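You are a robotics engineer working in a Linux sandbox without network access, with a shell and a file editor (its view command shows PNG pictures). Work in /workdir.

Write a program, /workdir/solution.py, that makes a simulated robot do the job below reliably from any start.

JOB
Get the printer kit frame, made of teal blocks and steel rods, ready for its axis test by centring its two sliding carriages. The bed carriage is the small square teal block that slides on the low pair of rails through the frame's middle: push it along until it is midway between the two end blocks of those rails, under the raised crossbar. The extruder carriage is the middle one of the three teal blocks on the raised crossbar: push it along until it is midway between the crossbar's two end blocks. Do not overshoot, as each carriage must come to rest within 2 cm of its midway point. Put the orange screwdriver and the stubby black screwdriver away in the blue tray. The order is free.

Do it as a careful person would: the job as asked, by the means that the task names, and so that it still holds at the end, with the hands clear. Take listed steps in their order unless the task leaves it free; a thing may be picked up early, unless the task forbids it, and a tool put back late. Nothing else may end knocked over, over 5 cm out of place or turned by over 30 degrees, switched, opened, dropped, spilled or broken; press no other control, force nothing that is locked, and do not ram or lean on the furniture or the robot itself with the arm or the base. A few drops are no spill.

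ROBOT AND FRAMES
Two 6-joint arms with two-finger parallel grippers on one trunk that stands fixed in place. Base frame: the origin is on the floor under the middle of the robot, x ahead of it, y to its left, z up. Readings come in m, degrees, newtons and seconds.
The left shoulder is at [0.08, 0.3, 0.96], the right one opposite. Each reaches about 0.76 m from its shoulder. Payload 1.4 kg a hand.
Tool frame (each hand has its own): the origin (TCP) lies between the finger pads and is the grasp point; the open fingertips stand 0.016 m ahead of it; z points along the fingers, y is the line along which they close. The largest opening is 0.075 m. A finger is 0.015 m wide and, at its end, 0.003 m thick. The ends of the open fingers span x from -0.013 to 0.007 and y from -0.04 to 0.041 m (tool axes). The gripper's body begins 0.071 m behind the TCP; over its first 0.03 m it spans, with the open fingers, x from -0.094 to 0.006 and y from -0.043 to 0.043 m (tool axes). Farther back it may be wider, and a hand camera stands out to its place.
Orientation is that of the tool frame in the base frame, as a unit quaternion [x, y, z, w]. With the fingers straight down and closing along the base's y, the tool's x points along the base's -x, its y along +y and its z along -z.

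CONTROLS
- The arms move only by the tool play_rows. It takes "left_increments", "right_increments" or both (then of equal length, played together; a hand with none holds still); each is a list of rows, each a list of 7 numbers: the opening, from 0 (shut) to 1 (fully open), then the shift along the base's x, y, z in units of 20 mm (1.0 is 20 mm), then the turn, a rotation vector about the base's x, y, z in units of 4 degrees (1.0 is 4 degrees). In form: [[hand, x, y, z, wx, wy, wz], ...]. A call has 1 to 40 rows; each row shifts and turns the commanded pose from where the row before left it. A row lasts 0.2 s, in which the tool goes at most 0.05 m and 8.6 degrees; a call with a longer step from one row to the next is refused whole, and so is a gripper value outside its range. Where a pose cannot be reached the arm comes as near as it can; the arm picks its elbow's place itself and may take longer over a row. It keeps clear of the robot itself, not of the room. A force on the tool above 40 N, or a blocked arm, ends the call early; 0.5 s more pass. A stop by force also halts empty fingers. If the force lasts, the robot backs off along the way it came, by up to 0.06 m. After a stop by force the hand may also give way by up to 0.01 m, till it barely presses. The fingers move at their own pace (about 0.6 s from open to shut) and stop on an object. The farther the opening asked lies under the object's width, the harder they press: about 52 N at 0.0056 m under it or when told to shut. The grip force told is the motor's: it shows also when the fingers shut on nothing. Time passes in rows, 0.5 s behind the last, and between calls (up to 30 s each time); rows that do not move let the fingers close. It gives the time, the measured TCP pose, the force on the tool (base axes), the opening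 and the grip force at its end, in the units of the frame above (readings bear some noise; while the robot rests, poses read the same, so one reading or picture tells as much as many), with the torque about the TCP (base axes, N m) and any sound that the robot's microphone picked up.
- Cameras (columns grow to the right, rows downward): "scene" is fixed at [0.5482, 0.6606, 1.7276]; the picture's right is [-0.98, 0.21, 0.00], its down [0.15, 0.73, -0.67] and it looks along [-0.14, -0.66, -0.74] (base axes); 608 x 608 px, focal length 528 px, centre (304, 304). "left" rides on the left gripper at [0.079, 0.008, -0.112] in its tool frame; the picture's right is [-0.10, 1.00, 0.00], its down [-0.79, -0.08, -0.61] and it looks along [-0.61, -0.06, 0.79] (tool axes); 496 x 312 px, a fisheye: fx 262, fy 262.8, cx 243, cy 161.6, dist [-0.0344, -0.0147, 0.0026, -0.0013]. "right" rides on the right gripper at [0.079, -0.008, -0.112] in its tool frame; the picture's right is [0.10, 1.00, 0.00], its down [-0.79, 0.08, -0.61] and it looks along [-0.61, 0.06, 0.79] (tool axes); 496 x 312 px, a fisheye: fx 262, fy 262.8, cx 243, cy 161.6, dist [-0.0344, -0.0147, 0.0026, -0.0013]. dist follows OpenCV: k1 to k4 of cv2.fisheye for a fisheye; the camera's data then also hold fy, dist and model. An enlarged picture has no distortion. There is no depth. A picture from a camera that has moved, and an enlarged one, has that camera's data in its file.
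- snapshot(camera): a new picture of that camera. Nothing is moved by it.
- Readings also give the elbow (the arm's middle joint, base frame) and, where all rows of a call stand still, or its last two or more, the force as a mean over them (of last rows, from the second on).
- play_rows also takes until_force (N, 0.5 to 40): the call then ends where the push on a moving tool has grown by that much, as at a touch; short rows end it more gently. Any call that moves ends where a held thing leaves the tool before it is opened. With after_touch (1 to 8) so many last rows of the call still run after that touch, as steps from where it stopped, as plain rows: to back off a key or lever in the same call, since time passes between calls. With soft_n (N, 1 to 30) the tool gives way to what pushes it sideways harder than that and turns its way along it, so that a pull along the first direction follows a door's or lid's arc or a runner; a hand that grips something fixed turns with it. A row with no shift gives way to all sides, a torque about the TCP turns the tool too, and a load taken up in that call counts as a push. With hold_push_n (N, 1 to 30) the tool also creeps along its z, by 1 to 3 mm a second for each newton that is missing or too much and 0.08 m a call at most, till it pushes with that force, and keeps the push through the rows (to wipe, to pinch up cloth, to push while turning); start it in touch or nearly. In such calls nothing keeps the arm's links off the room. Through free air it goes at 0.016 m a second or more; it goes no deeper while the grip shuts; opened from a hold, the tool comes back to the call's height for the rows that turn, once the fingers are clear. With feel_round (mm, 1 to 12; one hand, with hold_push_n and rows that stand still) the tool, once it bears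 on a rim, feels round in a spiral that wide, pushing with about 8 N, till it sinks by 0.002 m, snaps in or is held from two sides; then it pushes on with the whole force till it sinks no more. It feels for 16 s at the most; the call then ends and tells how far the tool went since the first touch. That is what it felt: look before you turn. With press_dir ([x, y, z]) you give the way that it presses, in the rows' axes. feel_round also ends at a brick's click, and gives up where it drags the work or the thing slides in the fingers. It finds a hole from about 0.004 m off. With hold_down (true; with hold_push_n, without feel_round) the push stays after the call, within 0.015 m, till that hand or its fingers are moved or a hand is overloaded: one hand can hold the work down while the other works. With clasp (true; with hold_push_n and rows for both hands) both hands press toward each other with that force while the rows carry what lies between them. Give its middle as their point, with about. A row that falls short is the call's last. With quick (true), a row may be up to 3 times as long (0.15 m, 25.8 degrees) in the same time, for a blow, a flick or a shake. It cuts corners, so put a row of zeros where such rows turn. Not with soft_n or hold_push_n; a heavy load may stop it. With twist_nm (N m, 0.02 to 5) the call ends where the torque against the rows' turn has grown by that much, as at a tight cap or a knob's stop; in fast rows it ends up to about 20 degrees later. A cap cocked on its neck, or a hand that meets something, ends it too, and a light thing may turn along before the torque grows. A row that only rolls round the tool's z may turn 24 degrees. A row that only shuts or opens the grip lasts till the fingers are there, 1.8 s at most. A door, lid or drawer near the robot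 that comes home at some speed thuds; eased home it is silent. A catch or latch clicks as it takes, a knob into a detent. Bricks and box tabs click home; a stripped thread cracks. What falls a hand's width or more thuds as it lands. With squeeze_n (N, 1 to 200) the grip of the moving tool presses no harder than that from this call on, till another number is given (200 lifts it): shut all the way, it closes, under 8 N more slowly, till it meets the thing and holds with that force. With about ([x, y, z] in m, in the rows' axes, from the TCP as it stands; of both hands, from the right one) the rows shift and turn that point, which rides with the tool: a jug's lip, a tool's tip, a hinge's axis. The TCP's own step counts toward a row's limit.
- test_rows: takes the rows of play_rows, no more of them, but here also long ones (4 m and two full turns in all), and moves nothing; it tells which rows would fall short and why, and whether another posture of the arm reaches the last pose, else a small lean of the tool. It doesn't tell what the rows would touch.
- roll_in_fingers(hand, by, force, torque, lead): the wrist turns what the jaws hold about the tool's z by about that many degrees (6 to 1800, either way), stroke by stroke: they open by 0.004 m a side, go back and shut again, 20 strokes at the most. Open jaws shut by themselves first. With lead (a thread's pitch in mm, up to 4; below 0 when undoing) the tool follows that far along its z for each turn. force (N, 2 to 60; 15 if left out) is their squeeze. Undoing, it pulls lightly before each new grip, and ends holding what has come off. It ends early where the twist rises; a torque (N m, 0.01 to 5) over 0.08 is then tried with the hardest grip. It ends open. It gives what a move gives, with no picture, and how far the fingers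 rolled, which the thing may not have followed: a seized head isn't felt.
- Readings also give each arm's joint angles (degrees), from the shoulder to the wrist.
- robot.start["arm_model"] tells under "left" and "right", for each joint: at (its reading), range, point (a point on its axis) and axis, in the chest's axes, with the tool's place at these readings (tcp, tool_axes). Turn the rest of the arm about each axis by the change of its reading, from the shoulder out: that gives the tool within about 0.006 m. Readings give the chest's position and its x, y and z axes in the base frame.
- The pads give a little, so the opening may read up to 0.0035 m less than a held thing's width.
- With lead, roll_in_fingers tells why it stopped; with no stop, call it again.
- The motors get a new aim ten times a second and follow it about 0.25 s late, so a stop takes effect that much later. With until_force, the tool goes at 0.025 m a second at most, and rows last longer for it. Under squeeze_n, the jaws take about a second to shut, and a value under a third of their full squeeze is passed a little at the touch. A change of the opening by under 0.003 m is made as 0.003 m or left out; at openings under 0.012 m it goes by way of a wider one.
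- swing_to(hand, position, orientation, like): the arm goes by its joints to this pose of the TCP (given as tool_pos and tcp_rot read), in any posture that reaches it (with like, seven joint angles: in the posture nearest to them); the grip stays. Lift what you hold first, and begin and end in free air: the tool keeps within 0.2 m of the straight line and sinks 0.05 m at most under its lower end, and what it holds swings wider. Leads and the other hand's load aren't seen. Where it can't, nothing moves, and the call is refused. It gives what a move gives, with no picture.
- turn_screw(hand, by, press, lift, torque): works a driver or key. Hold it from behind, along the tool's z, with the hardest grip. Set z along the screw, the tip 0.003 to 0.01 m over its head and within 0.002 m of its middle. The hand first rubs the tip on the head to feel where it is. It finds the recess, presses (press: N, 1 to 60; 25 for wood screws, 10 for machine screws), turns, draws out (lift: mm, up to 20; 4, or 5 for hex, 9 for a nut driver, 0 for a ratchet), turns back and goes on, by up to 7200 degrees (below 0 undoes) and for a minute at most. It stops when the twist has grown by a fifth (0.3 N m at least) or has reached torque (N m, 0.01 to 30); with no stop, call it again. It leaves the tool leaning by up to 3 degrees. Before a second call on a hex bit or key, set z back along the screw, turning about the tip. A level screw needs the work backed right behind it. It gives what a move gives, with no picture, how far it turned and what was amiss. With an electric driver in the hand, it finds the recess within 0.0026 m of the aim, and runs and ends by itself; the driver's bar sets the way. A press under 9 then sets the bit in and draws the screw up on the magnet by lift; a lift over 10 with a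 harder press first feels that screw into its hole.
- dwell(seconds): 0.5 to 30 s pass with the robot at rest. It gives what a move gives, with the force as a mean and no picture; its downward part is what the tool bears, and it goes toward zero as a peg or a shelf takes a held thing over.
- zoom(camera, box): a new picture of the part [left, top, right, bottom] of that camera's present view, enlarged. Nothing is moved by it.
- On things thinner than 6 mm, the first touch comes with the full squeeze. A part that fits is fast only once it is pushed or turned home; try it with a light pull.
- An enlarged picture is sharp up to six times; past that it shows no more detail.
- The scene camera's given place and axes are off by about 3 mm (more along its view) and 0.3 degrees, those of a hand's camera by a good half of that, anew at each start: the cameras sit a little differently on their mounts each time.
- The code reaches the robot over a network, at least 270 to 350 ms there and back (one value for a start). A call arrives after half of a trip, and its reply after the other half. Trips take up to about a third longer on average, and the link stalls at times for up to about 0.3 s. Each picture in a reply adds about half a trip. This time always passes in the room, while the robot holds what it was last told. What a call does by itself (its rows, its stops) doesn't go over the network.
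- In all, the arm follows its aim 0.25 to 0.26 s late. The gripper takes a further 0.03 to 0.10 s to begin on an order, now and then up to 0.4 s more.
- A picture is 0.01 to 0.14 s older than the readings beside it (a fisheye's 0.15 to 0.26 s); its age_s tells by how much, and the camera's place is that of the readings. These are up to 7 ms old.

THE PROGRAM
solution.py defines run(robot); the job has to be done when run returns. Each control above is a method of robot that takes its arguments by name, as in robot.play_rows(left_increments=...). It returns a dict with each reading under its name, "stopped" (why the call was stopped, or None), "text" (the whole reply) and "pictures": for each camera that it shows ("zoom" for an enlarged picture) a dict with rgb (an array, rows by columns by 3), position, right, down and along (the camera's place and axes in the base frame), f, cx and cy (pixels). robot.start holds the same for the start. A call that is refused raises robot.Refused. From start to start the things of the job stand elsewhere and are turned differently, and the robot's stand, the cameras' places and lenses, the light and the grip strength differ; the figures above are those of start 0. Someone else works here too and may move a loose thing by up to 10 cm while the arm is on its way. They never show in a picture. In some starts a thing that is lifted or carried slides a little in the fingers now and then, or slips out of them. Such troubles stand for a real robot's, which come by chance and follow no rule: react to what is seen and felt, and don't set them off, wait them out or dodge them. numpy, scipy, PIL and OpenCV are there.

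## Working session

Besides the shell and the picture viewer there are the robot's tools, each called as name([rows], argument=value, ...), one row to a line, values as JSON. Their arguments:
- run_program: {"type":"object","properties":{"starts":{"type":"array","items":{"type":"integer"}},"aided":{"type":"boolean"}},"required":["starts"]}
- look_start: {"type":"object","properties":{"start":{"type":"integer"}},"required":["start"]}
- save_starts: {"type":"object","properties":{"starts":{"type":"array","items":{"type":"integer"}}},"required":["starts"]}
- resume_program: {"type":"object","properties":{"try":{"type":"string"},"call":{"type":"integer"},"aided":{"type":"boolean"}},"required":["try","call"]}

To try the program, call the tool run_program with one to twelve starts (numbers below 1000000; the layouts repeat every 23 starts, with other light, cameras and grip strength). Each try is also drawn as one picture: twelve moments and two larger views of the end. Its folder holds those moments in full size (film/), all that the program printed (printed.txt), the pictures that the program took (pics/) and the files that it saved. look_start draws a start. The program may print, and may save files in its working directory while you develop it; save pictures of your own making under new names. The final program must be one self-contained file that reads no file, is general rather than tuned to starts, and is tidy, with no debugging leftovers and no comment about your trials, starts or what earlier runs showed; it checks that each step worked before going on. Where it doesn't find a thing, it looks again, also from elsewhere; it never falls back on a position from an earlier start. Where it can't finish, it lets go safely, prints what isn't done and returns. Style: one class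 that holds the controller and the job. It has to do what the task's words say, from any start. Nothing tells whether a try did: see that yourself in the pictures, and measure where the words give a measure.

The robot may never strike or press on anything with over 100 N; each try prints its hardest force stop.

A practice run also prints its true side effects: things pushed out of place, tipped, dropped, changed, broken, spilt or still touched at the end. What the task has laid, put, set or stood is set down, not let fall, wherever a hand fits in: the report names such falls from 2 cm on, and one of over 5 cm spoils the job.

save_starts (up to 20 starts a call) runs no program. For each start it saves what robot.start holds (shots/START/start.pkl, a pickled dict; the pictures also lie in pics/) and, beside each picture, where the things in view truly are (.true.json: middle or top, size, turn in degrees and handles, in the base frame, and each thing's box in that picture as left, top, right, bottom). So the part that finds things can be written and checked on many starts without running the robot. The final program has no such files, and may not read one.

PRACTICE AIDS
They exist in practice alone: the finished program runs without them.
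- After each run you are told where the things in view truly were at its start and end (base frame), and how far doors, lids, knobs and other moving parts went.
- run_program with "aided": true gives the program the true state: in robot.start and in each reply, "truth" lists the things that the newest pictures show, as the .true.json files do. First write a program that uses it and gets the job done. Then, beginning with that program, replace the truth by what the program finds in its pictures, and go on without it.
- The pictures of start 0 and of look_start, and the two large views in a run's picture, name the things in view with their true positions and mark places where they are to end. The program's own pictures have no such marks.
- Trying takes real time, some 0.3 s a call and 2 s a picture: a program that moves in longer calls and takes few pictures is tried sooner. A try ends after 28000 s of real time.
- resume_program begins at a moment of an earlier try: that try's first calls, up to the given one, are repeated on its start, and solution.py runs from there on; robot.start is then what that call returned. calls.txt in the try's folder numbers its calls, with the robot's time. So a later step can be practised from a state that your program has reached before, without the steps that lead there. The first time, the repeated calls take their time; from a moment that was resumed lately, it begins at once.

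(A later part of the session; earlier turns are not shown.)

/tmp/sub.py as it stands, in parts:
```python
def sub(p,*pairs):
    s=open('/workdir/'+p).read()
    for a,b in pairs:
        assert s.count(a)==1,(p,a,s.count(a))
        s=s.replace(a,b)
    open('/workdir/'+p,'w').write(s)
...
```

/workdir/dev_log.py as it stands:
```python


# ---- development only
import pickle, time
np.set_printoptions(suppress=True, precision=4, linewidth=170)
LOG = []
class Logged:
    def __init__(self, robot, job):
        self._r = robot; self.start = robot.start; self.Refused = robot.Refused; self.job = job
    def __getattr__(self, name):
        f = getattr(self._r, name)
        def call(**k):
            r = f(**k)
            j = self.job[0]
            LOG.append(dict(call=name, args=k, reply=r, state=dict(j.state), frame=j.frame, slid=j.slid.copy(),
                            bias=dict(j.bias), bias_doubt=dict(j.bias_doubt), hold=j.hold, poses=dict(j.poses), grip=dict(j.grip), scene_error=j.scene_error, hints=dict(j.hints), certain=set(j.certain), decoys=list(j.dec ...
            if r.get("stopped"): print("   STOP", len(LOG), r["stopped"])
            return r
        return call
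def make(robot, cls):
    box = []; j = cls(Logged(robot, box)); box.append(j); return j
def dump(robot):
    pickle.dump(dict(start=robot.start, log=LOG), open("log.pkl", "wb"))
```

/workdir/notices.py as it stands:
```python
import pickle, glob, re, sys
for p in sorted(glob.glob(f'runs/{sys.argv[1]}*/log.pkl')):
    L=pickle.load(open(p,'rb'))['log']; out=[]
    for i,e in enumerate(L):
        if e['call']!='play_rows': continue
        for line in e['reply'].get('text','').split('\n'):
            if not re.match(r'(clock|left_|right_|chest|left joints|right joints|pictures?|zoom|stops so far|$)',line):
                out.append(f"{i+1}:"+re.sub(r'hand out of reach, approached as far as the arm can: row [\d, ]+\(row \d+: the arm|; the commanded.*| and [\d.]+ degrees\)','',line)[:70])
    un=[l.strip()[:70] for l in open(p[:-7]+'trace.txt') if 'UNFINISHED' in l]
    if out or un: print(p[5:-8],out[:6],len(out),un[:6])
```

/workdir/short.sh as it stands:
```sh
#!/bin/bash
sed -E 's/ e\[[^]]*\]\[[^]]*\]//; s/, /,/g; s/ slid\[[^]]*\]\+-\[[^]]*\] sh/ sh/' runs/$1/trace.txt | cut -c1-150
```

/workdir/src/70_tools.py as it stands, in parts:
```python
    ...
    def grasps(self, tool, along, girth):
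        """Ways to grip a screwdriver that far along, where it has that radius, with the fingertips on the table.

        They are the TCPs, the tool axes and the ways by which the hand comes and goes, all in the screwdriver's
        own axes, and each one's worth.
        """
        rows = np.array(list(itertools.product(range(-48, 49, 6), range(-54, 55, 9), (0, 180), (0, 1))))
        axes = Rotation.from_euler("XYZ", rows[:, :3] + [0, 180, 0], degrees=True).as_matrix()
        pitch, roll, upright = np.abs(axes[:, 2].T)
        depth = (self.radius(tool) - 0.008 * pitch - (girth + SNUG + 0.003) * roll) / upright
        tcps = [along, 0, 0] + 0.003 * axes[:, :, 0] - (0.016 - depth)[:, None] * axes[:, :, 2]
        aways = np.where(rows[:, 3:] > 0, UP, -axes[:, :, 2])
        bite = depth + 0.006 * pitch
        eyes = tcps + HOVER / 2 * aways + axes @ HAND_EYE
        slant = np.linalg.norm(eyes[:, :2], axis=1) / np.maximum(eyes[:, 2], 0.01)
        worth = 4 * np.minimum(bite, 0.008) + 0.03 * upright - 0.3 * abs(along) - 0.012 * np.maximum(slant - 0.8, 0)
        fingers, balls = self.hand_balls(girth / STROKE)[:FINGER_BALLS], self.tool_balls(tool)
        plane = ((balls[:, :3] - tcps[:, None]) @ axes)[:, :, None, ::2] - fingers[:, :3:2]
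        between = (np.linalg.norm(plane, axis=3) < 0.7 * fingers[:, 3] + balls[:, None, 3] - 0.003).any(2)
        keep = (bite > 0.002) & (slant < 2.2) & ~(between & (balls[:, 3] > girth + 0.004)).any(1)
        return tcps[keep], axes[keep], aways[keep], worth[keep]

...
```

View /tmp/a.png

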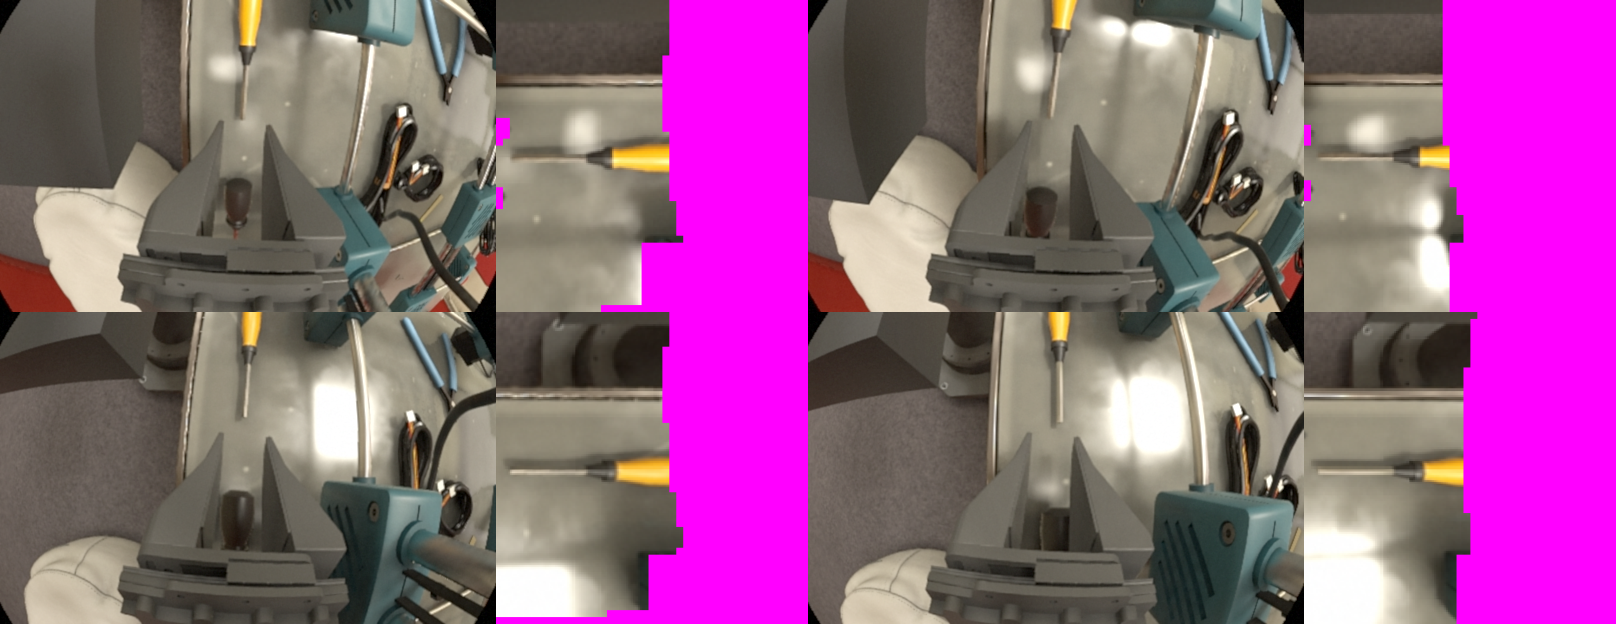

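```bash
cd /workdir; export OMP_NUM_THREADS=1; cat > /tmp/e8.py <<'E'
import sys; sys.path.insert(0,'/tmp')
from sub import *
sub('src/70_tools.py',('''        worth = 4 * np.minimum(bite, 0.008) + 0.03 * upright - 0.3 * abs(along) - 0.012 * np.maximum(slant - 0.8, 0)
''','''        unseen = (([-tool["hold"], 0, 0] - eyes) * axes[:, :, 0]).sum(1) + 0.015
        worth = (4 * np.minimum(bite, 0.008) + 0.03 * upright - 0.3 * abs(along)
                 - 0.012 * np.maximum(slant - 0.8, 0) - 0.4 * np.maximum(unseen, 0))
'''),('''        own axes, and each one's worth.
''','''        own axes, and each one's worth: deep and upright grips, from which the camera sees the handle well, are best.
'''))
E
python3 /tmp/e8.py; ./build.sh dev_log.py dev_trace.py; cp -r src /tmp/src_v5; python3 t_carry.py 2 7 1 | cut -c1-150
```

```text
2 orange r  48 umin -0.274 zmax 0.876 high 27 room [ 5. 26.] 9.0 dq 0.2 2.8
2 stubby r  52 umin -0.272 zmax 0.874 high 21 room [27. 27.] 17.0 dq 0.17 3.1
7 orange r  37 umin -0.294 zmax 0.861 high 12 room [15. 28.] 16.0 dq 0.18 1.8
7 stubby r  54 umin -0.283 zmax 0.864 high 11 room [28. 27.] 20.0 dq 0.14 3.5
1 orange r  33 umin -0.273 zmax 0.873 high 13 room [15. 24.] 12.0 dq 0.23 1.9
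1 stubby r  48 umin -0.279 zmax 0.865 high 11 room [35. 11.] 19.0 dq 0.25 3.0
```

run_program(starts=[116,140,163,141,144,145,146,147,149,152])

```text
start 116: the program ran to its end; ended at 300 s after 145 calls; force stops 0; side effects: none; picture: runs/020_start116/film.png
truly, at the start (base frame, m): black stubby screwdriver middle [0.544, -0.218, 0.753], turned -45.0 degrees; finished parts tray middle [0.244, 0.108, 0.754], turned 141.0 degrees; orange screwdriver middle [0.438, -0.113, 0.748], turned -45.0 degrees; bed carriage middle [0.667, 0.047, 0.824], slid to -0.075 (shut -0.125, open 0.12); extruder carriage middle [0.775, 0.076, 1.031], slid to 0.1 (shut -0.085, open 0.115); teal hex driver middle [0.356, 0.295, 0.747], turned -122.0 degrees; orange pulley bag middle [0.377, 0.333, 0.751], turned -44.0 degrees; spare nut bag middle [0.335, 0.261, 0.749], turned -45.0 degrees; long screw bag middle [0.48, 0.337, 0.75], turned -45.0 degrees; steel nut bag middle [0.466, 0.18, 0.752], turned -45.0 degrees; inner tension screw middle [0.527, 0.161, 0.821], turned to 0.0 degrees (shut 0.0, open 1080.0); print spatula middle [0.34, 0.463, 0.776], turned -155.0 degrees; inner tension plunger middle [0.532, 0.156, 0.821], slid to 0.0 (shut 0.0, open 0.002); long black screw middle [0.553, 0.363, 0.743], turned -46.0 degrees; motor screw bag middle [0.54, 0.423, 0.75], turned -45.0 degrees; filament offcut middle [0.569, 0.279, 0.741], turned -45.0 degrees
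truly, at the end (base frame, m): black stubby screwdriver middle [0.218, 0.112, 0.757], turned 80.0 degrees; finished parts tray middle [0.244, 0.108, 0.754], turned 141.0 degrees; orange screwdriver middle [0.249, 0.115, 0.752], turned 95.0 degrees; bed carriage middle [0.723, -0.004, 0.824], slid to 0.0004 (shut -0.125, open 0.12); extruder carriage middle [0.714, 0.015, 1.03], slid to 0.0139 (shut -0.085, open 0.115); white tool tray middle [0.359, 0.579, 0.767], turned -52.0 degrees; orange pulley bag middle [0.377, 0.333, 0.751], turned -44.0 degrees; spare nut bag middle [0.335, 0.261, 0.749], turned -45.0 degrees
truly, parts that move: bed carriage slides from -125 (shut) to 120 (open) mm: -75 at the start, -75 to 0.4 on the way, 0.4 at the end; extruder carriage slides from -85 (shut) to 115 (open) mm: 100 at the start, 13.9 to 100 on the way, 13.9 at the end; inner tension screw turns from 0 (shut) to 1080 (open) degrees: 0 at the start, 0 to 0 on the way, 0 at the end; inner tension plunger slides from 0 (shut) to 2 (open) mm: 0 at the start, 0 to 0 on the way, 0 at the end; guide book cover turns from 0 (shut) to 175 (open) degrees: -0 at the start, -0 to -0 on the way, -0 at the end; tape lock slides from 0 (shut) to 7 (open) mm: 0 at the start, 0 to 0 on the way, 0 at the end; pliers handle turns from 0 (shut) to 24 (open) degrees: -0 at the start, -0 to -0 on the way, -0 at the end; outer tension plunger slides from 0 (shut) to 2 (open) mm: 0 at the start, 0 to 0 on the way, 0 at the end
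Both carriages are centred and both screwdrivers lie in the blue tray.

start 140: the program ran to its end; ended at 365 s after 152 calls; force stops 0; side effects: none; picture: runs/020_start140/film.png
truly, at the start (base frame, m): black stubby screwdriver middle [0.23, -0.539, 0.753], turned -90.0 degrees; finished parts tray middle [0.265, 0.02, 0.754], turned 54.0 degrees; orange screwdriver middle [0.23, -0.389, 0.748], turned -90.0 degrees; bed carriage middle [0.505, -0.439, 0.824], slid to -0.075 (shut -0.125, open 0.12); extruder carriage middle [0.602, -0.494, 1.031], slid to 0.1 (shut -0.085, open 0.115); gantry motor lead middle [0.336, -0.479, 0.867]; tape lock middle [0.265, -0.821, 0.754], slid to 0.0 (shut 0.0, open 0.007); plate cleaner spray trigger middle [0.65, 0.36, 0.92], turned to -0.0 degrees (shut 0.0, open 20.0); gantry cable bundle middle [0.389, -0.507, 0.75], turned -94.0 degrees; maroon nut driver middle [0.4, -0.772, 0.758], turned -46.0 degrees; tape measure middle [0.261, -0.854, 0.754], turned -162.0 degrees; large hex key middle [0.427, -0.638, 0.743], turned -70.0 degrees; tape hook middle [0.255, -0.876, 0.754], slid to -0.0 (shut 0.0, open 0.5); plate cleaner spray middle [0.68, 0.365, 0.852], turned 10.0 degrees; guide book cover middle [0.637, 0.148, 0.767], turned to -0.0 degrees (shut 0.0, open 175.0); assembly guide book middle [0.637, 0.148, 0.755], turned -97.0 degrees
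truly, at the end (base frame, m): black stubby screwdriver middle [0.233, 0.038, 0.757], turned 72.0 degrees; finished parts tray middle [0.265, 0.02, 0.754], turned 54.0 degrees; orange screwdriver middle [0.261, 0.031, 0.752], turned 96.0 degrees; bed carriage middle [0.509, -0.513, 0.824], slid to -0.0008 (shut -0.125, open 0.12); extruder carriage middle [0.513, -0.494, 1.03], slid to 0.0116 (shut -0.085, open 0.115); gantry motor lead middle [0.336, -0.478, 0.867]; gantry cable bundle middle [0.389, -0.507, 0.75], turned -94.0 degrees; tape measure middle [0.261, -0.854, 0.754], turned -162.0 degrees; maroon nut driver middle [0.4, -0.772, 0.758], turned -46.0 degrees; large hex key middle [0.427, -0.638, 0.743], turned -70.0 degrees; cross gantry middle [0.492, -0.507, 1.028], slid to -0.0017 (shut -0.1, open 0.1)
truly, parts that move: bed carriage slides from -125 (shut) to 120 (open) mm: -75 at the start, -75 to -0.8 on the way, -0.8 at the end; extruder carriage slides from -85 (shut) to 115 (open) mm: 100 at the start, 11.6 to 100 on the way, 11.6 at the end; tape lock slides from 0 (shut) to 7 (open) mm: 0 at the start, 0 to 0 on the way, 0 at the end; plate cleaner spray trigger turns from 0 (shut) to 20 (open) degrees: -0 at the start, -0 to -0 on the way, -0 at the end; tape hook slides from 0 (shut) to 500 (open) mm: -0 at the start, -0 to -0 on the way, -0 at the end; guide book cover turns from 0 (shut) to 175 (open) degrees: -0 at the start, -0 to -0 on the way, -0 at the end; feed key slides from 0 (shut) to 2 (open) mm: -0 at the start, -0 to -0 on the way, -0 at the end; heat key slides from 0 (shut) to 2 (open) mm: -0 at the start, -0 to -0 on the way, -0 at the end
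Both carriages are centred and both screwdrivers lie in the blue tray.

start 163: the program ran to its end; ended at 372 s after 146 calls; force stops 0; side effects: none; picture: runs/020_start163/film.png
truly, at the start (base frame, m): black stubby screwdriver middle [0.23, -0.539, 0.753], turned -90.0 degrees; finished parts tray middle [0.265, 0.02, 0.754], turned 54.0 degrees; orange screwdriver middle [0.23, -0.389, 0.748], turned -90.0 degrees; bed carriage middle [0.505, -0.439, 0.824], slid to -0.075 (shut -0.125, open 0.12); extruder carriage middle [0.602, -0.494, 1.031], slid to 0.1 (shut -0.085, open 0.115); gantry motor lead middle [0.336, -0.479, 0.867]; tape lock middle [0.265, -0.821, 0.754], slid to 0.0 (shut 0.0, open 0.007); plate cleaner spray trigger middle [0.65, 0.36, 0.92], turned to -0.0 degrees (shut 0.0, open 20.0); gantry cable bundle middle [0.389, -0.507, 0.75], turned -94.0 degrees; maroon nut driver middle [0.4, -0.772, 0.758], turned -46.0 degrees; tape measure middle [0.261, -0.854, 0.754], turned -162.0 degrees; large hex key middle [0.427, -0.638, 0.743], turned -70.0 degrees; tape hook middle [0.255, -0.876, 0.754], slid to -0.0 (shut 0.0, open 0.5); plate cleaner spray middle [0.68, 0.365, 0.852], turned 10.0 degrees; guide book cover middle [0.637, 0.148, 0.767], turned to -0.0 degrees (shut 0.0, open 175.0); assembly guide book middle [0.637, 0.148, 0.755], turned -97.0 degrees
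truly, at the end (base frame, m): black stubby screwdriver middle [0.233, 0.027, 0.757], turned 73.0 degrees; finished parts tray middle [0.265, 0.02, 0.754], turned 54.0 degrees; orange screwdriver middle [0.265, 0.025, 0.752], turned 95.0 degrees; bed carriage middle [0.509, -0.513, 0.824], slid to -0.0009 (shut -0.125, open 0.12); extruder carriage middle [0.512, -0.494, 1.03], slid to 0.0102 (shut -0.085, open 0.115); gantry motor lead middle [0.336, -0.478, 0.867]; gantry cable bundle middle [0.389, -0.507, 0.75], turned -94.0 degrees; tape measure middle [0.261, -0.854, 0.754], turned -162.0 degrees; maroon nut driver middle [0.4, -0.772, 0.758], turned -46.0 degrees; large hex key middle [0.427, -0.638, 0.743], turned -70.0 degrees; cross gantry middle [0.492, -0.507, 1.028], slid to -0.0015 (shut -0.1, open 0.1)
truly, parts that move: bed carriage slides from -125 (shut) to 120 (open) mm: -75 at the start, -75 to -0.9 on the way, -0.9 at the end; extruder carriage slides from -85 (shut) to 115 (open) mm: 100 at the start, 10.2 to 100 on the way, 10.2 at the end; tape lock slides from 0 (shut) to 7 (open) mm: 0 at the start, 0 to 0 on the way, 0 at the end; plate cleaner spray trigger turns from 0 (shut) to 20 (open) degrees: -0 at the start, -0 to -0 on the way, -0 at the end; tape hook slides from 0 (shut) to 500 (open) mm: -0 at the start, -0 to -0 on the way, -0 at the end; guide book cover turns from 0 (shut) to 175 (open) degrees: -0 at the start, -0 to -0 on the way, -0 at the end; feed key slides from 0 (shut) to 2 (open) mm: -0 at the start, -0 to -0 on the way, -0 at the end; heat key slides from 0 (shut) to 2 (open) mm: -0 at the start, -0 to -0 on the way, -0 at the end
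Both carriages are centred and both screwdrivers lie in the blue tray.

start 141: the program ran to its end; ended at 747 s after 446 calls; force stops 1, the hardest at 40 N; side effects: none; picture: runs/020_start141/film.png
truly, at the start (base frame, m): black stubby screwdriver middle [0.544, -0.218, 0.753], turned -45.0 degrees; finished parts tray middle [0.234, 0.186, 0.754], turned -119.0 degrees; orange screwdriver middle [0.438, -0.113, 0.748], turned -45.0 degrees; bed carriage middle [0.667, 0.047, 0.824], slid to -0.075 (shut -0.125, open 0.12); extruder carriage middle [0.775, 0.076, 1.031], slid to 0.1 (shut -0.085, open 0.115); teal hex driver middle [0.356, 0.295, 0.747], turned -122.0 degrees; orange pulley bag middle [0.377, 0.333, 0.751], turned -44.0 degrees; spare nut bag middle [0.335, 0.261, 0.749], turned -45.0 degrees; long screw bag middle [0.48, 0.337, 0.75], turned -45.0 degrees; steel nut bag middle [0.466, 0.18, 0.752], turned -45.0 degrees; inner tension plunger middle [0.532, 0.156, 0.821], slid to 0.0 (shut 0.0, open 0.002); print spatula middle [0.34, 0.463, 0.776], turned -155.0 degrees; long black screw middle [0.553, 0.363, 0.743], turned -46.0 degrees; motor screw bag middle [0.54, 0.423, 0.75], turned -45.0 degrees; filament offcut middle [0.569, 0.279, 0.741], turned -45.0 degrees; short black screw middle [0.377, 0.111, 0.744], turned 123.0 degrees
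truly, at the end (base frame, m): black stubby screwdriver middle [0.249, 0.205, 0.757], turned 98.0 degrees; finished parts tray middle [0.237, 0.192, 0.754], turned -119.0 degrees; orange screwdriver middle [0.231, 0.184, 0.752], turned -76.0 degrees; bed carriage middle [0.725, -0.005, 0.824], slid to 0.0022 (shut -0.125, open 0.12); extruder carriage middle [0.711, 0.012, 1.03], slid to 0.009 (shut -0.085, open 0.115); plate cleaner spray middle [0.223, 0.739, 0.852], turned 55.0 degrees; guide book cover middle [0.346, 0.555, 0.767], turned to -0.0 degrees (shut 0.0, open 175.0); assembly guide book middle [0.346, 0.555, 0.755], turned -52.0 degrees; white tool tray middle [0.359, 0.579, 0.767], turned -52.0 degrees; print spatula middle [0.34, 0.463, 0.776], turned -155.0 degrees; teal screwdriver middle [0.406, 0.534, 0.781], turned -168.0 degrees; orange pulley bag middle [0.377, 0.333, 0.751], turned -44.0 degrees
truly, parts that move: bed carriage slides from -125 (shut) to 120 (open) mm: -75 at the start, -75 to 2.2 on the way, 2.2 at the end; extruder carriage slides from -85 (shut) to 115 (open) mm: 100 at the start, 9 to 100 on the way, 9 at the end; inner tension plunger slides from 0 (shut) to 2 (open) mm: 0 at the start, 0 to 0 on the way, 0 at the end; guide book cover turns from 0 (shut) to 175 (open) degrees: -0 at the start, -0 to -0 on the way, -0 at the end; tape lock slides from 0 (shut) to 7 (open) mm: 0 at the start, 0 to 0 on the way, 0 at the end; pliers handle turns from 0 (shut) to 24 (open) degrees: -0 at the start, -0 to -0 on the way, -0 at the end; outer tension plunger slides from 0 (shut) to 2 (open) mm: 0 at the start, 0 to 0 on the way, 0 at the end; inner tension screw turns from 0 (shut) to 1080 (open) degrees: 0 at the start, 0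 to 0 on the way, 0 at the end
   STOP 414 stopped in row 1 (right hand): the force on the tool passed its limit at 40 N (the readings are from after the stop); the commanded pose is now the measured one
Both carriages are centred and both screwdrivers lie in the blue tray.

start 144: the program ran to its end; ended at 335 s after 160 calls; force stops 1, the hardest at 40 N; side effects: none; picture: runs/020_start144/film.png
truly, at the start (base frame, m): black stubby screwdriver middle [0.544, -0.006, 0.753], turned -45.0 degrees; finished parts tray middle [0.252, 0.395, 0.754], turned 150.0 degrees; orange screwdriver middle [0.438, 0.1, 0.748], turned -45.0 degrees; bed carriage middle [0.667, 0.259, 0.824], slid to -0.075 (shut -0.125, open 0.12); extruder carriage middle [0.775, 0.288, 1.031], slid to 0.1 (shut -0.085, open 0.115); short black screw middle [0.377, 0.323, 0.744], turned 123.0 degrees; steel nut bag middle [0.466, 0.392, 0.752], turned -45.0 degrees; pliers handle middle [0.556, 0.269, 0.745], turned to -0.0 degrees (shut 0.0, open 24.0); teal hex driver middle [0.356, 0.507, 0.747], turned -122.0 degrees; blue pliers middle [0.581, 0.298, 0.745], turned -45.0 degrees; spare nut bag middle [0.335, 0.473, 0.749], turned -45.0 degrees; gantry motor lead middle [0.576, 0.112, 0.867]; bed motor lead middle [0.615, 0.409, 0.75]; orange pulley bag middle [0.377, 0.545, 0.751], turned -44.0 degrees; filament offcut middle [0.569, 0.491, 0.741], turned -45.0 degrees; long screw bag middle [0.48, 0.549, 0.75], turned -45.0 degrees
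truly, at the end (base frame, m): black stubby screwdriver middle [0.272, 0.388, 0.757], turned 42.0 degrees; finished parts tray middle [0.252, 0.395, 0.754], turned 150.0 degrees; orange screwdriver middle [0.239, 0.405, 0.752], turned 21.0 degrees; bed carriage middle [0.722, 0.209, 0.824], slid to -0.0011 (shut -0.125, open 0.12); extruder carriage middle [0.714, 0.228, 1.03], slid to 0.0142 (shut -0.085, open 0.115); spare nut bag middle [0.335, 0.473, 0.749], turned -45.0 degrees; orange pulley bag middle [0.377, 0.545, 0.751], turned -44.0 degrees; print spatula middle [0.34, 0.675, 0.776], turned -155.0 degrees; teal hex driver middle [0.356, 0.507, 0.747], turned -122.0 degrees; guide book cover middle [0.346, 0.767, 0.767], turned to -0.0 degrees (shut 0.0, open 175.0); white tool tray middle [0.359, 0.791, 0.767], turned -52.0 degrees; short black screw middle [0.377, 0.323, 0.744], turned 123.0 degrees; long screw bag middle [0.48, 0.549, 0.75], turned -45.0 degrees; teal screwdriver middle [0.406, 0.746, 0.781], turned -168.0 degrees
truly, parts that move: bed carriage slides from -125 (shut) to 120 (open) mm: -75 at the start, -75 to -1.1 on the way, -1.1 at the end; extruder carriage slides from -85 (shut) to 115 (open) mm: 100 at the start, 14.1 to 100 on the way, 14.2 at the end; pliers handle turns from 0 (shut) to 24 (open) degrees: -0 at the start, -0 to -0 on the way, -0 at the end; guide book cover turns from 0 (shut) to 175 (open) degrees: -0 at the start, -0 to -0 on the way, -0 at the end; tape lock slides from 0 (shut) to 7 (open) mm: 0 at the start, 0 to 0 on the way, 0 at the end; inner tension plunger slides from 0 (shut) to 2 (open) mm: 0 at the start, 0 to 0 on the way, 0 at the end; outer tension plunger slides from 0 (shut) to 2 (open)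 mm: 0 at the start, 0 to 0 on the way, 0 at the end; inner tension screw turns from 0 (shut) to 1080 (open) degrees: 0 at the start, 0 to 0 on the way, 0 at the end
   STOP 10 stopped in row 4 (left hand): the force on the tool passed its limit at 40 N (the readings are from after the stop); the commanded pose is now the measured one
Both carriages are centred and both screwdrivers lie in the blue tray.

start 145: the program ran to its end; ended at 290 s after 142 calls; force stops 0; side effects: none; picture: runs/020_start145/film.png
truly, at the start (base frame, m): black stubby screwdriver middle [0.28, -0.589, 0.753], turned -90.0 degrees; finished parts tray middle [0.298, -0.049, 0.754], turned 109.0 degrees; orange screwdriver middle [0.28, -0.439, 0.748], turned -90.0 degrees; bed carriage middle [0.555, -0.489, 0.824], slid to -0.075 (shut -0.125, open 0.12); extruder carriage middle [0.652, -0.544, 1.031], slid to 0.1 (shut -0.085, open 0.115); gantry motor lead middle [0.386, -0.529, 0.867]; gantry cable bundle middle [0.439, -0.557, 0.75], turned -94.0 degrees; sponge middle [0.565, 0.515, 0.756]; plate cleaner spray trigger middle [0.7, 0.31, 0.92], turned to -0.0 degrees (shut 0.0, open 20.0); tape lock middle [0.315, -0.871, 0.754], slid to 0.0 (shut 0.0, open 0.007); maroon nut driver middle [0.45, -0.822, 0.758], turned -46.0 degrees; long screw tray middle [0.675, 0.41, 0.75], turned -86.0 degrees; large hex key middle [0.477, -0.688, 0.743], turned -70.0 degrees; tape measure middle [0.311, -0.904, 0.754], turned -162.0 degrees; plate cleaner spray middle [0.73, 0.315, 0.852], turned 10.0 degrees; lift cable bundle middle [0.503, -0.561, 0.75], turned -1.0 degrees
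truly, at the end (base frame, m): black stubby screwdriver middle [0.304, -0.077, 0.757], turned -10.0 degrees; finished parts tray middle [0.297, -0.051, 0.754], turned 109.0 degrees; orange screwdriver middle [0.302, -0.043, 0.752], turned -25.0 degrees; bed carriage middle [0.559, -0.562, 0.824], slid to -0.002 (shut -0.125, open 0.12); extruder carriage middle [0.564, -0.544, 1.03], slid to 0.0118 (shut -0.085, open 0.115); gantry motor lead middle [0.386, -0.528, 0.867]; gantry cable bundle middle [0.439, -0.557, 0.75], turned -94.0 degrees
truly, parts that move: bed carriage slides from -125 (shut) to 120 (open) mm: -75 at the start, -75 to -2 on the way, -2 at the end; extruder carriage slides from -85 (shut) to 115 (open) mm: 100 at the start, 11.8 to 100 on the way, 11.8 at the end; plate cleaner spray trigger turns from 0 (shut) to 20 (open) degrees: -0 at the start, -0 to -0 on the way, -0 at the end; tape lock slides from 0 (shut) to 7 (open) mm: 0 at the start, 0 to 0 on the way, 0 at the end; tape hook slides from 0 (shut) to 500 (open) mm: -0 at the start, -0 to -0 on the way, -0 at the end; cross gantry slides from -100 (shut) to 100 (open) mm: -0.6 at the start, -1.6 to -0.6 on the way, -1.6 at the end; pliers handle turns from 0 (shut) to 24 (open) degrees: -0 at the start, -0 to -0 on the way, -0 at the end; inner tension plunger slides from 0 (shut) to 2 (open) mm: 0 at the start, 0 to 0 on the way, 0 at the end
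Both carriages are centred and both screwdrivers lie in the blue tray.

start 146: the program ran to its end; ended at 698 s after 381 calls; force stops 0; side effects: none; picture: runs/020_start146/film.png
truly, at the start (base frame, m): black stubby screwdriver middle [0.544, -0.218, 0.753], turned -45.0 degrees; finished parts tray middle [0.216, 0.161, 0.754], turned -135.0 degrees; orange screwdriver middle [0.438, -0.113, 0.748], turned -45.0 degrees; bed carriage middle [0.667, 0.047, 0.824], slid to -0.075 (shut -0.125, open 0.12); extruder carriage middle [0.775, 0.076, 1.031], slid to 0.1 (shut -0.085, open 0.115); teal hex driver middle [0.356, 0.295, 0.747], turned -122.0 degrees; orange pulley bag middle [0.377, 0.333, 0.751], turned -44.0 degrees; spare nut bag middle [0.335, 0.261, 0.749], turned -45.0 degrees; long screw bag middle [0.48, 0.337, 0.75], turned -45.0 degrees; steel nut bag middle [0.466, 0.18, 0.752], turned -45.0 degrees; outer tension screw middle [0.539, 0.175, 0.821], turned to 0.0 degrees (shut 0.0, open 1080.0); inner tension screw middle [0.527, 0.161, 0.821], turned to 0.0 degrees (shut 0.0, open 1080.0); outer tension plunger middle [0.544, 0.17, 0.821], slid to 0.0 (shut 0.0, open 0.002); inner tension plunger middle [0.532, 0.156, 0.821], slid to 0.0 (shut 0.0, open 0.002); print spatula middle [0.34, 0.463, 0.776], turned -155.0 degrees; long black screw middle [0.553, 0.363, 0.743], turned -46.0 degrees
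truly, at the end (base frame, m): black stubby screwdriver middle [0.226, 0.139, 0.757], turned 10.0 degrees; finished parts tray middle [0.216, 0.159, 0.754], turned -135.0 degrees; orange screwdriver middle [0.22, 0.174, 0.752], turned 7.0 degrees; bed carriage middle [0.722, -0.002, 0.824], slid to -0.0015 (shut -0.125, open 0.12); extruder carriage middle [0.714, 0.016, 1.03], slid to 0.0144 (shut -0.085, open 0.115); plate cleaner spray trigger middle [0.205, 0.714, 0.92], turned to -0.0 degrees (shut 0.0, open 20.0); plate cleaner spray middle [0.223, 0.739, 0.852], turned 55.0 degrees; sponge middle [-0.035, 0.764, 0.756]; long screw tray middle [0.117, 0.767, 0.75], turned -41.0 degrees; felt glue dauber middle [0.074, 0.838, 0.774], turned -45.0 degrees; guide book cover middle [0.346, 0.555, 0.767], turned to -0.0 degrees (shut 0.0, open 175.0); white tool tray middle [0.359, 0.579, 0.767], turned -52.0 degrees; bed glue tin middle [0.004, 0.88, 0.747], turned -45.0 degrees; print spatula middle [0.34, 0.463, 0.776], turned -155.0 degrees; short steel rod middle [-0.158, 0.847, 0.745], turned -153.0 degrees; short steel rod middle [-0.183, 0.842, 0.745], turned -10.0 degrees
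truly, parts that move: bed carriage slides from -125 (shut) to 120 (open) mm: -75 at the start, -75 to -1.5 on the way, -1.5 at the end; extruder carriage slides from -85 (shut) to 115 (open) mm: 100 at the start, 14.4 to 100 on the way, 14.4 at the end; outer tension screw turns from 0 (shut) to 1080 (open) degrees: 0 at the start, 0 to 0 on the way, 0 at the end; inner tension screw turns from 0 (shut) to 1080 (open) degrees: 0 at the start, 0 to 0 on the way, 0 at the end; outer tension plunger slides from 0 (shut) to 2 (open) mm: 0 at the start, 0 to 0 on the way, 0 at the end; inner tension plunger slides from 0 (shut) to 2 (open) mm: 0 at the start, 0 to 0 on the way, 0 at the end; guide book cover turns from 0 (shut) to 175 (open) degrees: -0 at the start, -0 to -0 on the way, -0 at the end; tape lock slides from 0 (shut) to 7 (open) mm: 0 at the start, 0 to 0 on the way, 0 at the end
Both carriages are centred and both screwdrivers lie in the blue tray.

start 147: the program ran to its end; ended at 291 s after 139 calls; force stops 0; side effects: none; picture: runs/020_start147/film.png
truly, at the start (base frame, m): black stubby screwdriver middle [0.28, -0.539, 0.753], turned -90.0 degrees; finished parts tray middle [0.338, -0.076, 0.754], turned 118.0 degrees; orange screwdriver middle [0.28, -0.389, 0.748], turned -90.0 degrees; bed carriage middle [0.555, -0.439, 0.824], slid to -0.075 (shut -0.125, open 0.12); extruder carriage middle [0.652, -0.494, 1.031], slid to 0.1 (shut -0.085, open 0.115); gantry motor lead middle [0.386, -0.479, 0.867]; tape lock middle [0.315, -0.821, 0.754], slid to 0.0 (shut 0.0, open 0.007); tape measure middle [0.311, -0.854, 0.754], turned -162.0 degrees; tape hook middle [0.305, -0.876, 0.754], slid to -0.0 (shut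 0.0, open 0.5); maroon nut driver middle [0.45, -0.772, 0.758], turned -46.0 degrees; gantry cable bundle middle [0.439, -0.507, 0.75], turned -94.0 degrees; plate cleaner spray trigger middle [0.7, 0.36, 0.92], turned to -0.0 degrees (shut 0.0, open 20.0); large hex key middle [0.477, -0.638, 0.743], turned -70.0 degrees; sponge middle [0.565, 0.565, 0.756]; feed key middle [0.332, -0.921, 0.771], slid to -0.0 (shut 0.0, open 0.002); guide book cover middle [0.687, 0.148, 0.767], turned to -0.0 degrees (shut 0.0, open 175.0)
truly, at the end (base frame, m): black stubby screwdriver middle [0.35, -0.099, 0.757], turned -1.0 degrees; finished parts tray middle [0.338, -0.076, 0.754], turned 118.0 degrees; orange screwdriver middle [0.345, -0.069, 0.752], turned -17.0 degrees; bed carriage middle [0.559, -0.511, 0.824], slid to -0.0023 (shut -0.125, open 0.12); extruder carriage middle [0.563, -0.494, 1.03], slid to 0.0109 (shut -0.085, open 0.115); gantry motor lead middle [0.386, -0.478, 0.867]; tape lock middle [0.315, -0.821, 0.754], slid to 0.0 (shut 0.0, open 0.007); tape measure middle [0.311, -0.854, 0.754], turned -162.0 degrees; gantry cable bundle middle [0.439, -0.507, 0.75], turned -94.0 degrees
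truly, parts that move: bed carriage slides from -125 (shut) to 120 (open) mm: -75 at the start, -75 to -2.3 on the way, -2.3 at the end; extruder carriage slides from -85 (shut) to 115 (open) mm: 100 at the start, 10.9 to 100 on the way, 10.9 at the end; tape lock slides from 0 (shut) to 7 (open) mm: 0 at the start, 0 to 0 on the way, 0 at the end; tape hook slides from 0 (shut) to 500 (open) mm: -0 at the start, -0 to -0 on the way, -0 at the end; plate cleaner spray trigger turns from 0 (shut) to 20 (open) degrees: -0 at the start, -0 to -0 on the way, -0 at the end; feed key slides from 0 (shut) to 2 (open) mm: -0 at the start, -0 to -0 on the way, -0 at the end; guide book cover turns from 0 (shut) to 175 (open) degrees: -0 at the start, -0 to -0 on the way, -0 at the end; heat key slides from 0 (shut) to 2 (open) mm: -0 at the start, -0 to -0 on the way, -0 at the end
Both carriages are centred and both screwdrivers lie in the blue tray.

start 149: the program ran to its end; ended at 265 s after 126 calls; force stops 0; side effects: none; picture: runs/020_start149/film.png
truly, at the start (base frame, m): black stubby screwdriver middle [0.544, -0.148, 0.753], turned -45.0 degrees; finished parts tray middle [0.239, 0.249, 0.754], turned 116.0 degrees; orange screwdriver middle [0.438, -0.042, 0.748], turned -45.0 degrees; bed carriage middle [0.667, 0.118, 0.824], slid to -0.075 (shut -0.125, open 0.12); extruder carriage middle [0.775, 0.147, 1.031], slid to 0.1 (shut -0.085, open 0.115); teal hex driver middle [0.356, 0.366, 0.747], turned -122.0 degrees; spare nut bag middle [0.335, 0.332, 0.749], turned -45.0 degrees; steel nut bag middle [0.466, 0.25, 0.752], turned -45.0 degrees; inner tension screw middle [0.527, 0.232, 0.821], turned to 0.0 degrees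 (shut 0.0, open 1080.0); outer tension screw middle [0.539, 0.245, 0.821], turned to 0.0 degrees (shut 0.0, open 1080.0); inner tension plunger middle [0.532, 0.227, 0.821], slid to 0.0 (shut 0.0, open 0.002); outer tension plunger middle [0.544, 0.24, 0.821], slid to 0.0 (shut 0.0, open 0.002); orange pulley bag middle [0.377, 0.403, 0.751], turned -44.0 degrees; short black screw middle [0.377, 0.181, 0.744], turned 123.0 degrees; long screw bag middle [0.48, 0.407, 0.75], turned -45.0 degrees; long black screw middle [0.553, 0.434, 0.743], turned -46.0 degrees
truly, at the end (base frame, m): black stubby screwdriver middle [0.282, 0.251, 0.757], turned -49.0 degrees; finished parts tray middle [0.241, 0.248, 0.754], turned 116.0 degrees; orange screwdriver middle [0.238, 0.255, 0.752], turned 76.0 degrees; bed carriage middle [0.724, 0.066, 0.824], slid to 0.0014 (shut -0.125, open 0.12); extruder carriage middle [0.714, 0.086, 1.03], slid to 0.0144 (shut -0.085, open 0.115); plate cleaner spray trigger middle [0.205, 0.785, 0.92], turned to -0.0 degrees (shut 0.0, open 20.0); plate cleaner spray middle [0.223, 0.81, 0.852], turned 55.0 degrees; guide book cover middle [0.346, 0.625, 0.767], turned to -0.0 degrees (shut 0.0, open 175.0); sponge middle [-0.035, 0.834, 0.756]; long screw tray middle [0.117, 0.838, 0.75], turned -41.0 degrees; print spatula middle [0.34, 0.534, 0.776], turned -155.0 degrees; white tool tray middle [0.359, 0.649, 0.767], turned -52.0 degrees; felt glue dauber middle [0.074, 0.909, 0.774], turned -45.0 degrees; orange pulley bag middle [0.377, 0.403, 0.751], turned -44.0 degrees; spare nut bag middle [0.335, 0.332, 0.749], turned -45.0 degrees; short screw tray middle [0.165, 0.898, 0.75], turned -48.0 degrees
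truly, parts that move: bed carriage slides from -125 (shut) to 120 (open) mm: -75 at the start, -75 to 1.4 on the way, 1.4 at the end; extruder carriage slides from -85 (shut) to 115 (open) mm: 100 at the start, 14.4 to 100 on the way, 14.4 at the end; inner tension screw turns from 0 (shut) to 1080 (open) degrees: 0 at the start, 0 to 0 on the way, 0 at the end; outer tension screw turns from 0 (shut) to 1080 (open) degrees: 0 at the start, 0 to 0 on the way, 0 at the end; inner tension plunger slides from 0 (shut) to 2 (open) mm: 0 at the start, 0 to 0 on the way, 0 at the end; outer tension plunger slides from 0 (shut) to 2 (open) mm: 0 at the start, 0 to 0 on the way, 0 at the end; guide book cover turns from 0 (shut) to 175 (open) degrees: -0 at the start, -0 to -0 on the way, -0 at the end; pliers handle turns from 0 (shut) to 24 (open) degrees: -0 at the start, -0 to -0 on the way, -0 at the end
Both carriages are centred and both screwdrivers lie in the blue tray.

start 152: the program ran to its end; ended at 306 s after 149 calls; force stops 0; side effects: none; picture: runs/020_start152/film.png
truly, at the start (base frame, m): black stubby screwdriver middle [0.28, -0.589, 0.753], turned -90.0 degrees; finished parts tray middle [0.314, -0.147, 0.754], turned 19.0 degrees; orange screwdriver middle [0.28, -0.439, 0.748], turned -90.0 degrees; bed carriage middle [0.555, -0.489, 0.824], slid to -0.075 (shut -0.125, open 0.12); extruder carriage middle [0.652, -0.544, 1.031], slid to 0.1 (shut -0.085, open 0.115); gantry motor lead middle [0.386, -0.529, 0.867]; gantry cable bundle middle [0.439, -0.557, 0.75], turned -94.0 degrees; sponge middle [0.565, 0.515, 0.756]; plate cleaner spray trigger middle [0.7, 0.31, 0.92], turned to -0.0 degrees (shut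 0.0, open 20.0); tape lock middle [0.315, -0.871, 0.754], slid to 0.0 (shut 0.0, open 0.007); long screw tray middle [0.675, 0.41, 0.75], turned -86.0 degrees; large hex key middle [0.477, -0.688, 0.743], turned -70.0 degrees; maroon nut driver middle [0.45, -0.822, 0.758], turned -46.0 degrees; lift cable bundle middle [0.503, -0.561, 0.75], turned -1.0 degrees; tape measure middle [0.311, -0.904, 0.754], turned -162.0 degrees; plate cleaner spray middle [0.73, 0.315, 0.852], turned 10.0 degrees
truly, at the end (base frame, m): black stubby screwdriver middle [0.316, -0.175, 0.757], turned -3.0 degrees; finished parts tray middle [0.313, -0.149, 0.754], turned 19.0 degrees; orange screwdriver middle [0.318, -0.151, 0.752], turned -22.0 degrees; bed carriage middle [0.559, -0.562, 0.824], slid to -0.0021 (shut -0.125, open 0.12); extruder carriage middle [0.563, -0.544, 1.03], slid to 0.0114 (shut -0.085, open 0.115); gantry motor lead middle [0.386, -0.528, 0.867]; gantry cable bundle middle [0.439, -0.557, 0.75], turned -94.0 degrees
truly, parts that move: bed carriage slides from -125 (shut) to 120 (open) mm: -75 at the start, -75 to -2.1 on the way, -2.1 at the end; extruder carriage slides from -85 (shut) to 115 (open) mm: 100 at the start, 11.4 to 100 on the way, 11.4 at the end; plate cleaner spray trigger turns from 0 (shut) to 20 (open) degrees: -0 at the start, -0 to -0 on the way, -0 at the end; tape lock slides from 0 (shut) to 7 (open) mm: 0 at the start, 0 to 0 on the way, 0 at the end; tape hook slides from 0 (shut) to 500 (open) mm: -0 at the start, -0 to -0 on the way, -0 at the end; cross gantry slides from -100 (shut) to 100 (open) mm: -0.6 at the start, -1.8 to -0.6 on the way, -1.8 at the end; pliers handle turns from 0 (shut) to 24 (open) degrees: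 -0 at the start, -0 to -0 on the way, -0 at the end; inner tension plunger slides from 0 (shut) to 2 (open) mm: 0 at the start, 0 to 0 on the way, 0 at the end
Both carriages are centred and both screwdrivers lie in the blue tray.
```

```bash
cd /workdir; python3 notices.py 020 | cut -c1-700; ./short.sh 020_start141 | grep -E 'GRASP|LAY|UNFIN|SEARCH|PUT_AWAY|grip|CARRY|stopped' | cut -c1-120 | head -90
```

```text
020_start141 ['17:left  is stretched; short by 0.004 m', '19:left  is stretched; short by 0.003 m', '414:stopped in row 1 (right hand): the force on the tool passed its limit '] 3 ['116 UNFINISHED it could not be brought down into the tray', '171 UNFINISHED it could not be brought down into the tray', '230 UNFINISHED it could not be brought down into the tray', '287 UNFINISHED it could not be brought down into the tray', '347 UNFINISHED it could not be brought down into the tray', '361 UNFINISHED it lies too near other things']
020_start144 ['10:stopped in row 4 (left hand): the force on the tool passed its limit a'] 1 ['10 UNFINISHED the left hand was stopped (stopped in row 4 (left hand):', '56 UNFINISHED it kept being found elsewhere', '59 UNFINISHED it kept being found elsewhere']
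020_start146 [] 0 ['112 UNFINISHED it could not be brought down into the tray', '170 UNFINISHED it could not be brought down into the tray', '230 UNFINISHED it could not be brought down into the tray', '269 UNFINISHED it kept being found elsewhere', '331 UNFINISHED it could not be brought down into the tray']
020_start152 [] 0 ['108 UNFINISHED it kept being found elsewhere']
020_start163 [] 0 ['102 UNFINISHED it kept being found elsewhere']
  5 grip l 0.0 0 39.7
 27 grip l 0.0 0 39.3
 49 PUT_AWAY orange screwdriver t 101
 49 SEARCH blue tray t 101
 51 SEARCH orange screwdriver t 101
 65 GRASP orange screwdriver left [ 0.31  0.   -0.95] -1.0 [4,0,9] 8 0.37 [0. 0. 1.] stopover None cpu 1.0
 66 grip l 0.37 27 0.1
 77 grip l 0.26 19 0.2
 79 grip l 0.0 15 51.2
 81 CARRY [213,174,773]
 83 SEARCH blue tray t 182
 88 SEARCH blue tray t 187
 92 SEARCH blue tray t 191
 96 SEARCH blue tray t 195
101 SEARCH blue tray t 200
106 SEARCH blue tray t 206
110 SEARCH blue tray t 210
114 SEARCH blue tray t 214
116 UNFINISHED it could not be brought down into the tray
116 CARRY [415,-99,757]
117 LAY [412,-96,314] [415,-99,757] [ 0.21 -0.22 -0.95] tray [230,183,62]
122 grip l 0.33 25 0.0
124 GRASP orange screwdriver left [ 0.31  0.   -0.95] -1.0 [-6,0,9] 8 0.48 [0. 0. 1.] stopover None cpu 1.0
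125 grip l 0.48 36 0.1
135 grip l 0.27 20 0.0
137 grip l 0.0 15 51.2
139 CARRY [206,176,776]
141 SEARCH blue tray t 267
145 SEARCH blue tray t 271
149 SEARCH blue tray t 275
153 SEARCH blue tray t 279
157 SEARCH blue tray t 283
161 SEARCH blue tray t 287
165 SEARCH blue tray t 291
169 SEARCH blue tray t 295
171 UNFINISHED it could not be brought down into the tray
171 CARRY [407,-96,757]
172 LAY [411,-100,313] [407,-96,757] [ 0.21 -0.23 -0.95] tray [230,183,62]
177 grip l 0.33 25 0.1
179 GRASP orange screwdriver left [ 0.31  0.   -0.95] -1.0 [-6,0,9] 8 0.48 [0. 0. 1.] stopover None cpu 1.0
180 grip l 0.48 36 0.0
190 grip l 0.27 20 1.3
192 grip l 0.0 15 51.0
194 CARRY [213,167,776]
196 SEARCH blue tray t 349
201 SEARCH blue tray t 354
205 SEARCH blue tray t 358
209 SEARCH blue tray t 362
214 SEARCH blue tray t 368
218 SEARCH blue tray t 372
223 SEARCH blue tray t 377
228 SEARCH blue tray t 382
230 UNFINISHED it could not be brought down into the tray
230 CARRY [404,-95,757]
231 LAY [408,-99,312] [404,-95,757] [ 0.21 -0.23 -0.95] tray [230,183,61]
237 grip l 0.33 25 0.1
239 GRASP orange screwdriver left [ 0.31  0.   -0.95] -1.0 [4,0,9] 8 0.47 [0. 0. 1.] stopover None cpu 1.0
240 grip l 0.47 36 0.0
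250 grip l 0.26 20 0.4
252 grip l 0.0 15 50.5
254 CARRY [213,175,773]
259 SEARCH blue tray t 443
264 SEARCH blue tray t 449
269 SEARCH blue tray t 454
273 SEARCH blue tray t 458
277 SEARCH blue tray t 462
281 SEARCH blue tray t 466
285 SEARCH blue tray t 470
287 UNFINISHED it could not be brought down into the tray
287 CARRY [409,-103,757]
288 LAY [407,-100,311] [409,-103,757] [ 0.2  -0.23 -0.95] tray [230,183,62]
294 grip l 0.33 25 0.0
296 GRASP orange screwdriver left [ 0.31  0.   -0.95] -1.0 [4,0,9] 8 0.47 [0. 0. 1.] stopover None cpu 0.9
297 grip l 0.47 36 0.1
309 grip l 0.26 20 0.0
311 grip l 0.0 15 50.8
313 CARRY [213,175,773]
315 SEARCH blue tray t 527
320 SEARCH blue tray t 532
324 SEARCH blue tray t 536
329 SEARCH blue tray t 542
333 SEARCH blue tray t 546
337 SEARCH blue tray t 550
341 SEARCH blue tray t 554
345 SEARCH blue tray t 558
347 UNFINISHED it could not be brought down into the tray
347 CARRY [409,-105,757]
348 LAY [406,-102,311] [409,-105,757] [ 0.2  -0.23 -0.95] tray [230,183,62]
353 grip l 0.33 25 0.2
355 GRASP orange screwdriver left [ 0.31  0.   -0.95] -1.0 [4,0,9] 8 0.47 [0. 0. 1.] stopover None cpu 1.1
```

```bash
cd /workdir; ./short.sh 020_start144 | head -24; cat runs/020_start144/calls.txt | sed -n 1,14p | cut -c1-160
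```

```text
  2 travel l [63,556,946] t 8
  3 travel r [63,-560,954] t 15
  4 gauge s 0 True [75,88] -> [75,88] 136/149 d0.1[0,-1,0] sd[2,2,3] slid[75,88]+-[1.8,1.4]
  4 PUSH 0 left
  5 grip l 0.0 0 38.8
  6 travel l [594,310,917] t 25
  7 sight l 187/229 d3.8[4,-1,-11] sd[1,1,1] sh[3,-1,-11] tw[-1.4,3.5,-0.2]
  8   glide l [10,-7,-32] off [1,1,0] z 874 F [-1,0,1] 
  9 sight l 158/189 d0.1[0,0,0] sd[1,1,1] sh[4,-1,-11] tw[-1.5,3.4,-0.3]
 10   glide l [11,-4,-34] off [-4,-1,5] z 846 F [1,1,0] stopped in row 4 (left hand): the force on the tool passed its limit at 40 N (the readings are
 10 UNFINISHED the left hand was stopped (stopped in row 4 (left hand): the force on the tool passed its limit at 40 N (the readings are from after th
 11   glide l [0,0,0] off [0,0,0] z 846 F [0,0,1] 
 12   glide l [-24,5,66] off [0,-2,-8] z 903 F [4,0,-1] 
 13   glide l [0,2,8] off [-1,1,0] z 911 F [10,0,0] 
 14 travel l [75,544,959] t 41
 15 gauge s 0 True [75,88] -> [75,88] 136/149 d0.0[0,-1,0] sd[2,2,3] slid[75,88]+-[1.8,1.4]
 16 gauge s 1 True [75,88] -> [75,88] 284/307 d0.0[0,0,0] sd[2,2,2] slid[75,88]+-[1.6,1.0]
 16 PUSH 1 left
 17 grip l 0.0 0 0.0
 18 travel l [712,389,1023] t 51
 19 sight l 131/160 d0.6[2,0,-3] sd[1,1,1] sh[23,0,-16] tw[-2.7,-1.4,-2.6]
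 20   glide l [33,-12,2] off [-2,0,-1] z 1021 F [-10,-2,2] 
 21   glide l [2,0,1] off [0,0,-2] z 1020 F [-5,-1,1] 
 22   glide l [0,0,2] off [0,0,-2] z 1020 F [-2,-1,-2] 
1 0.2 s snapshot
2 7.9 s play_rows
3 14.7 s play_rows
4 15.1 s zoom
5 18.4 s play_rows
6 25.4 s play_rows
7 25.7 s snapshot
8 27.6 s play_rows
9 27.9 s snapshot
10 29.9 s play_rows
11 31.1 s play_rows
12 33.1 s play_rows
13 34.4 s play_rows
14 40.7 s play_rows
```

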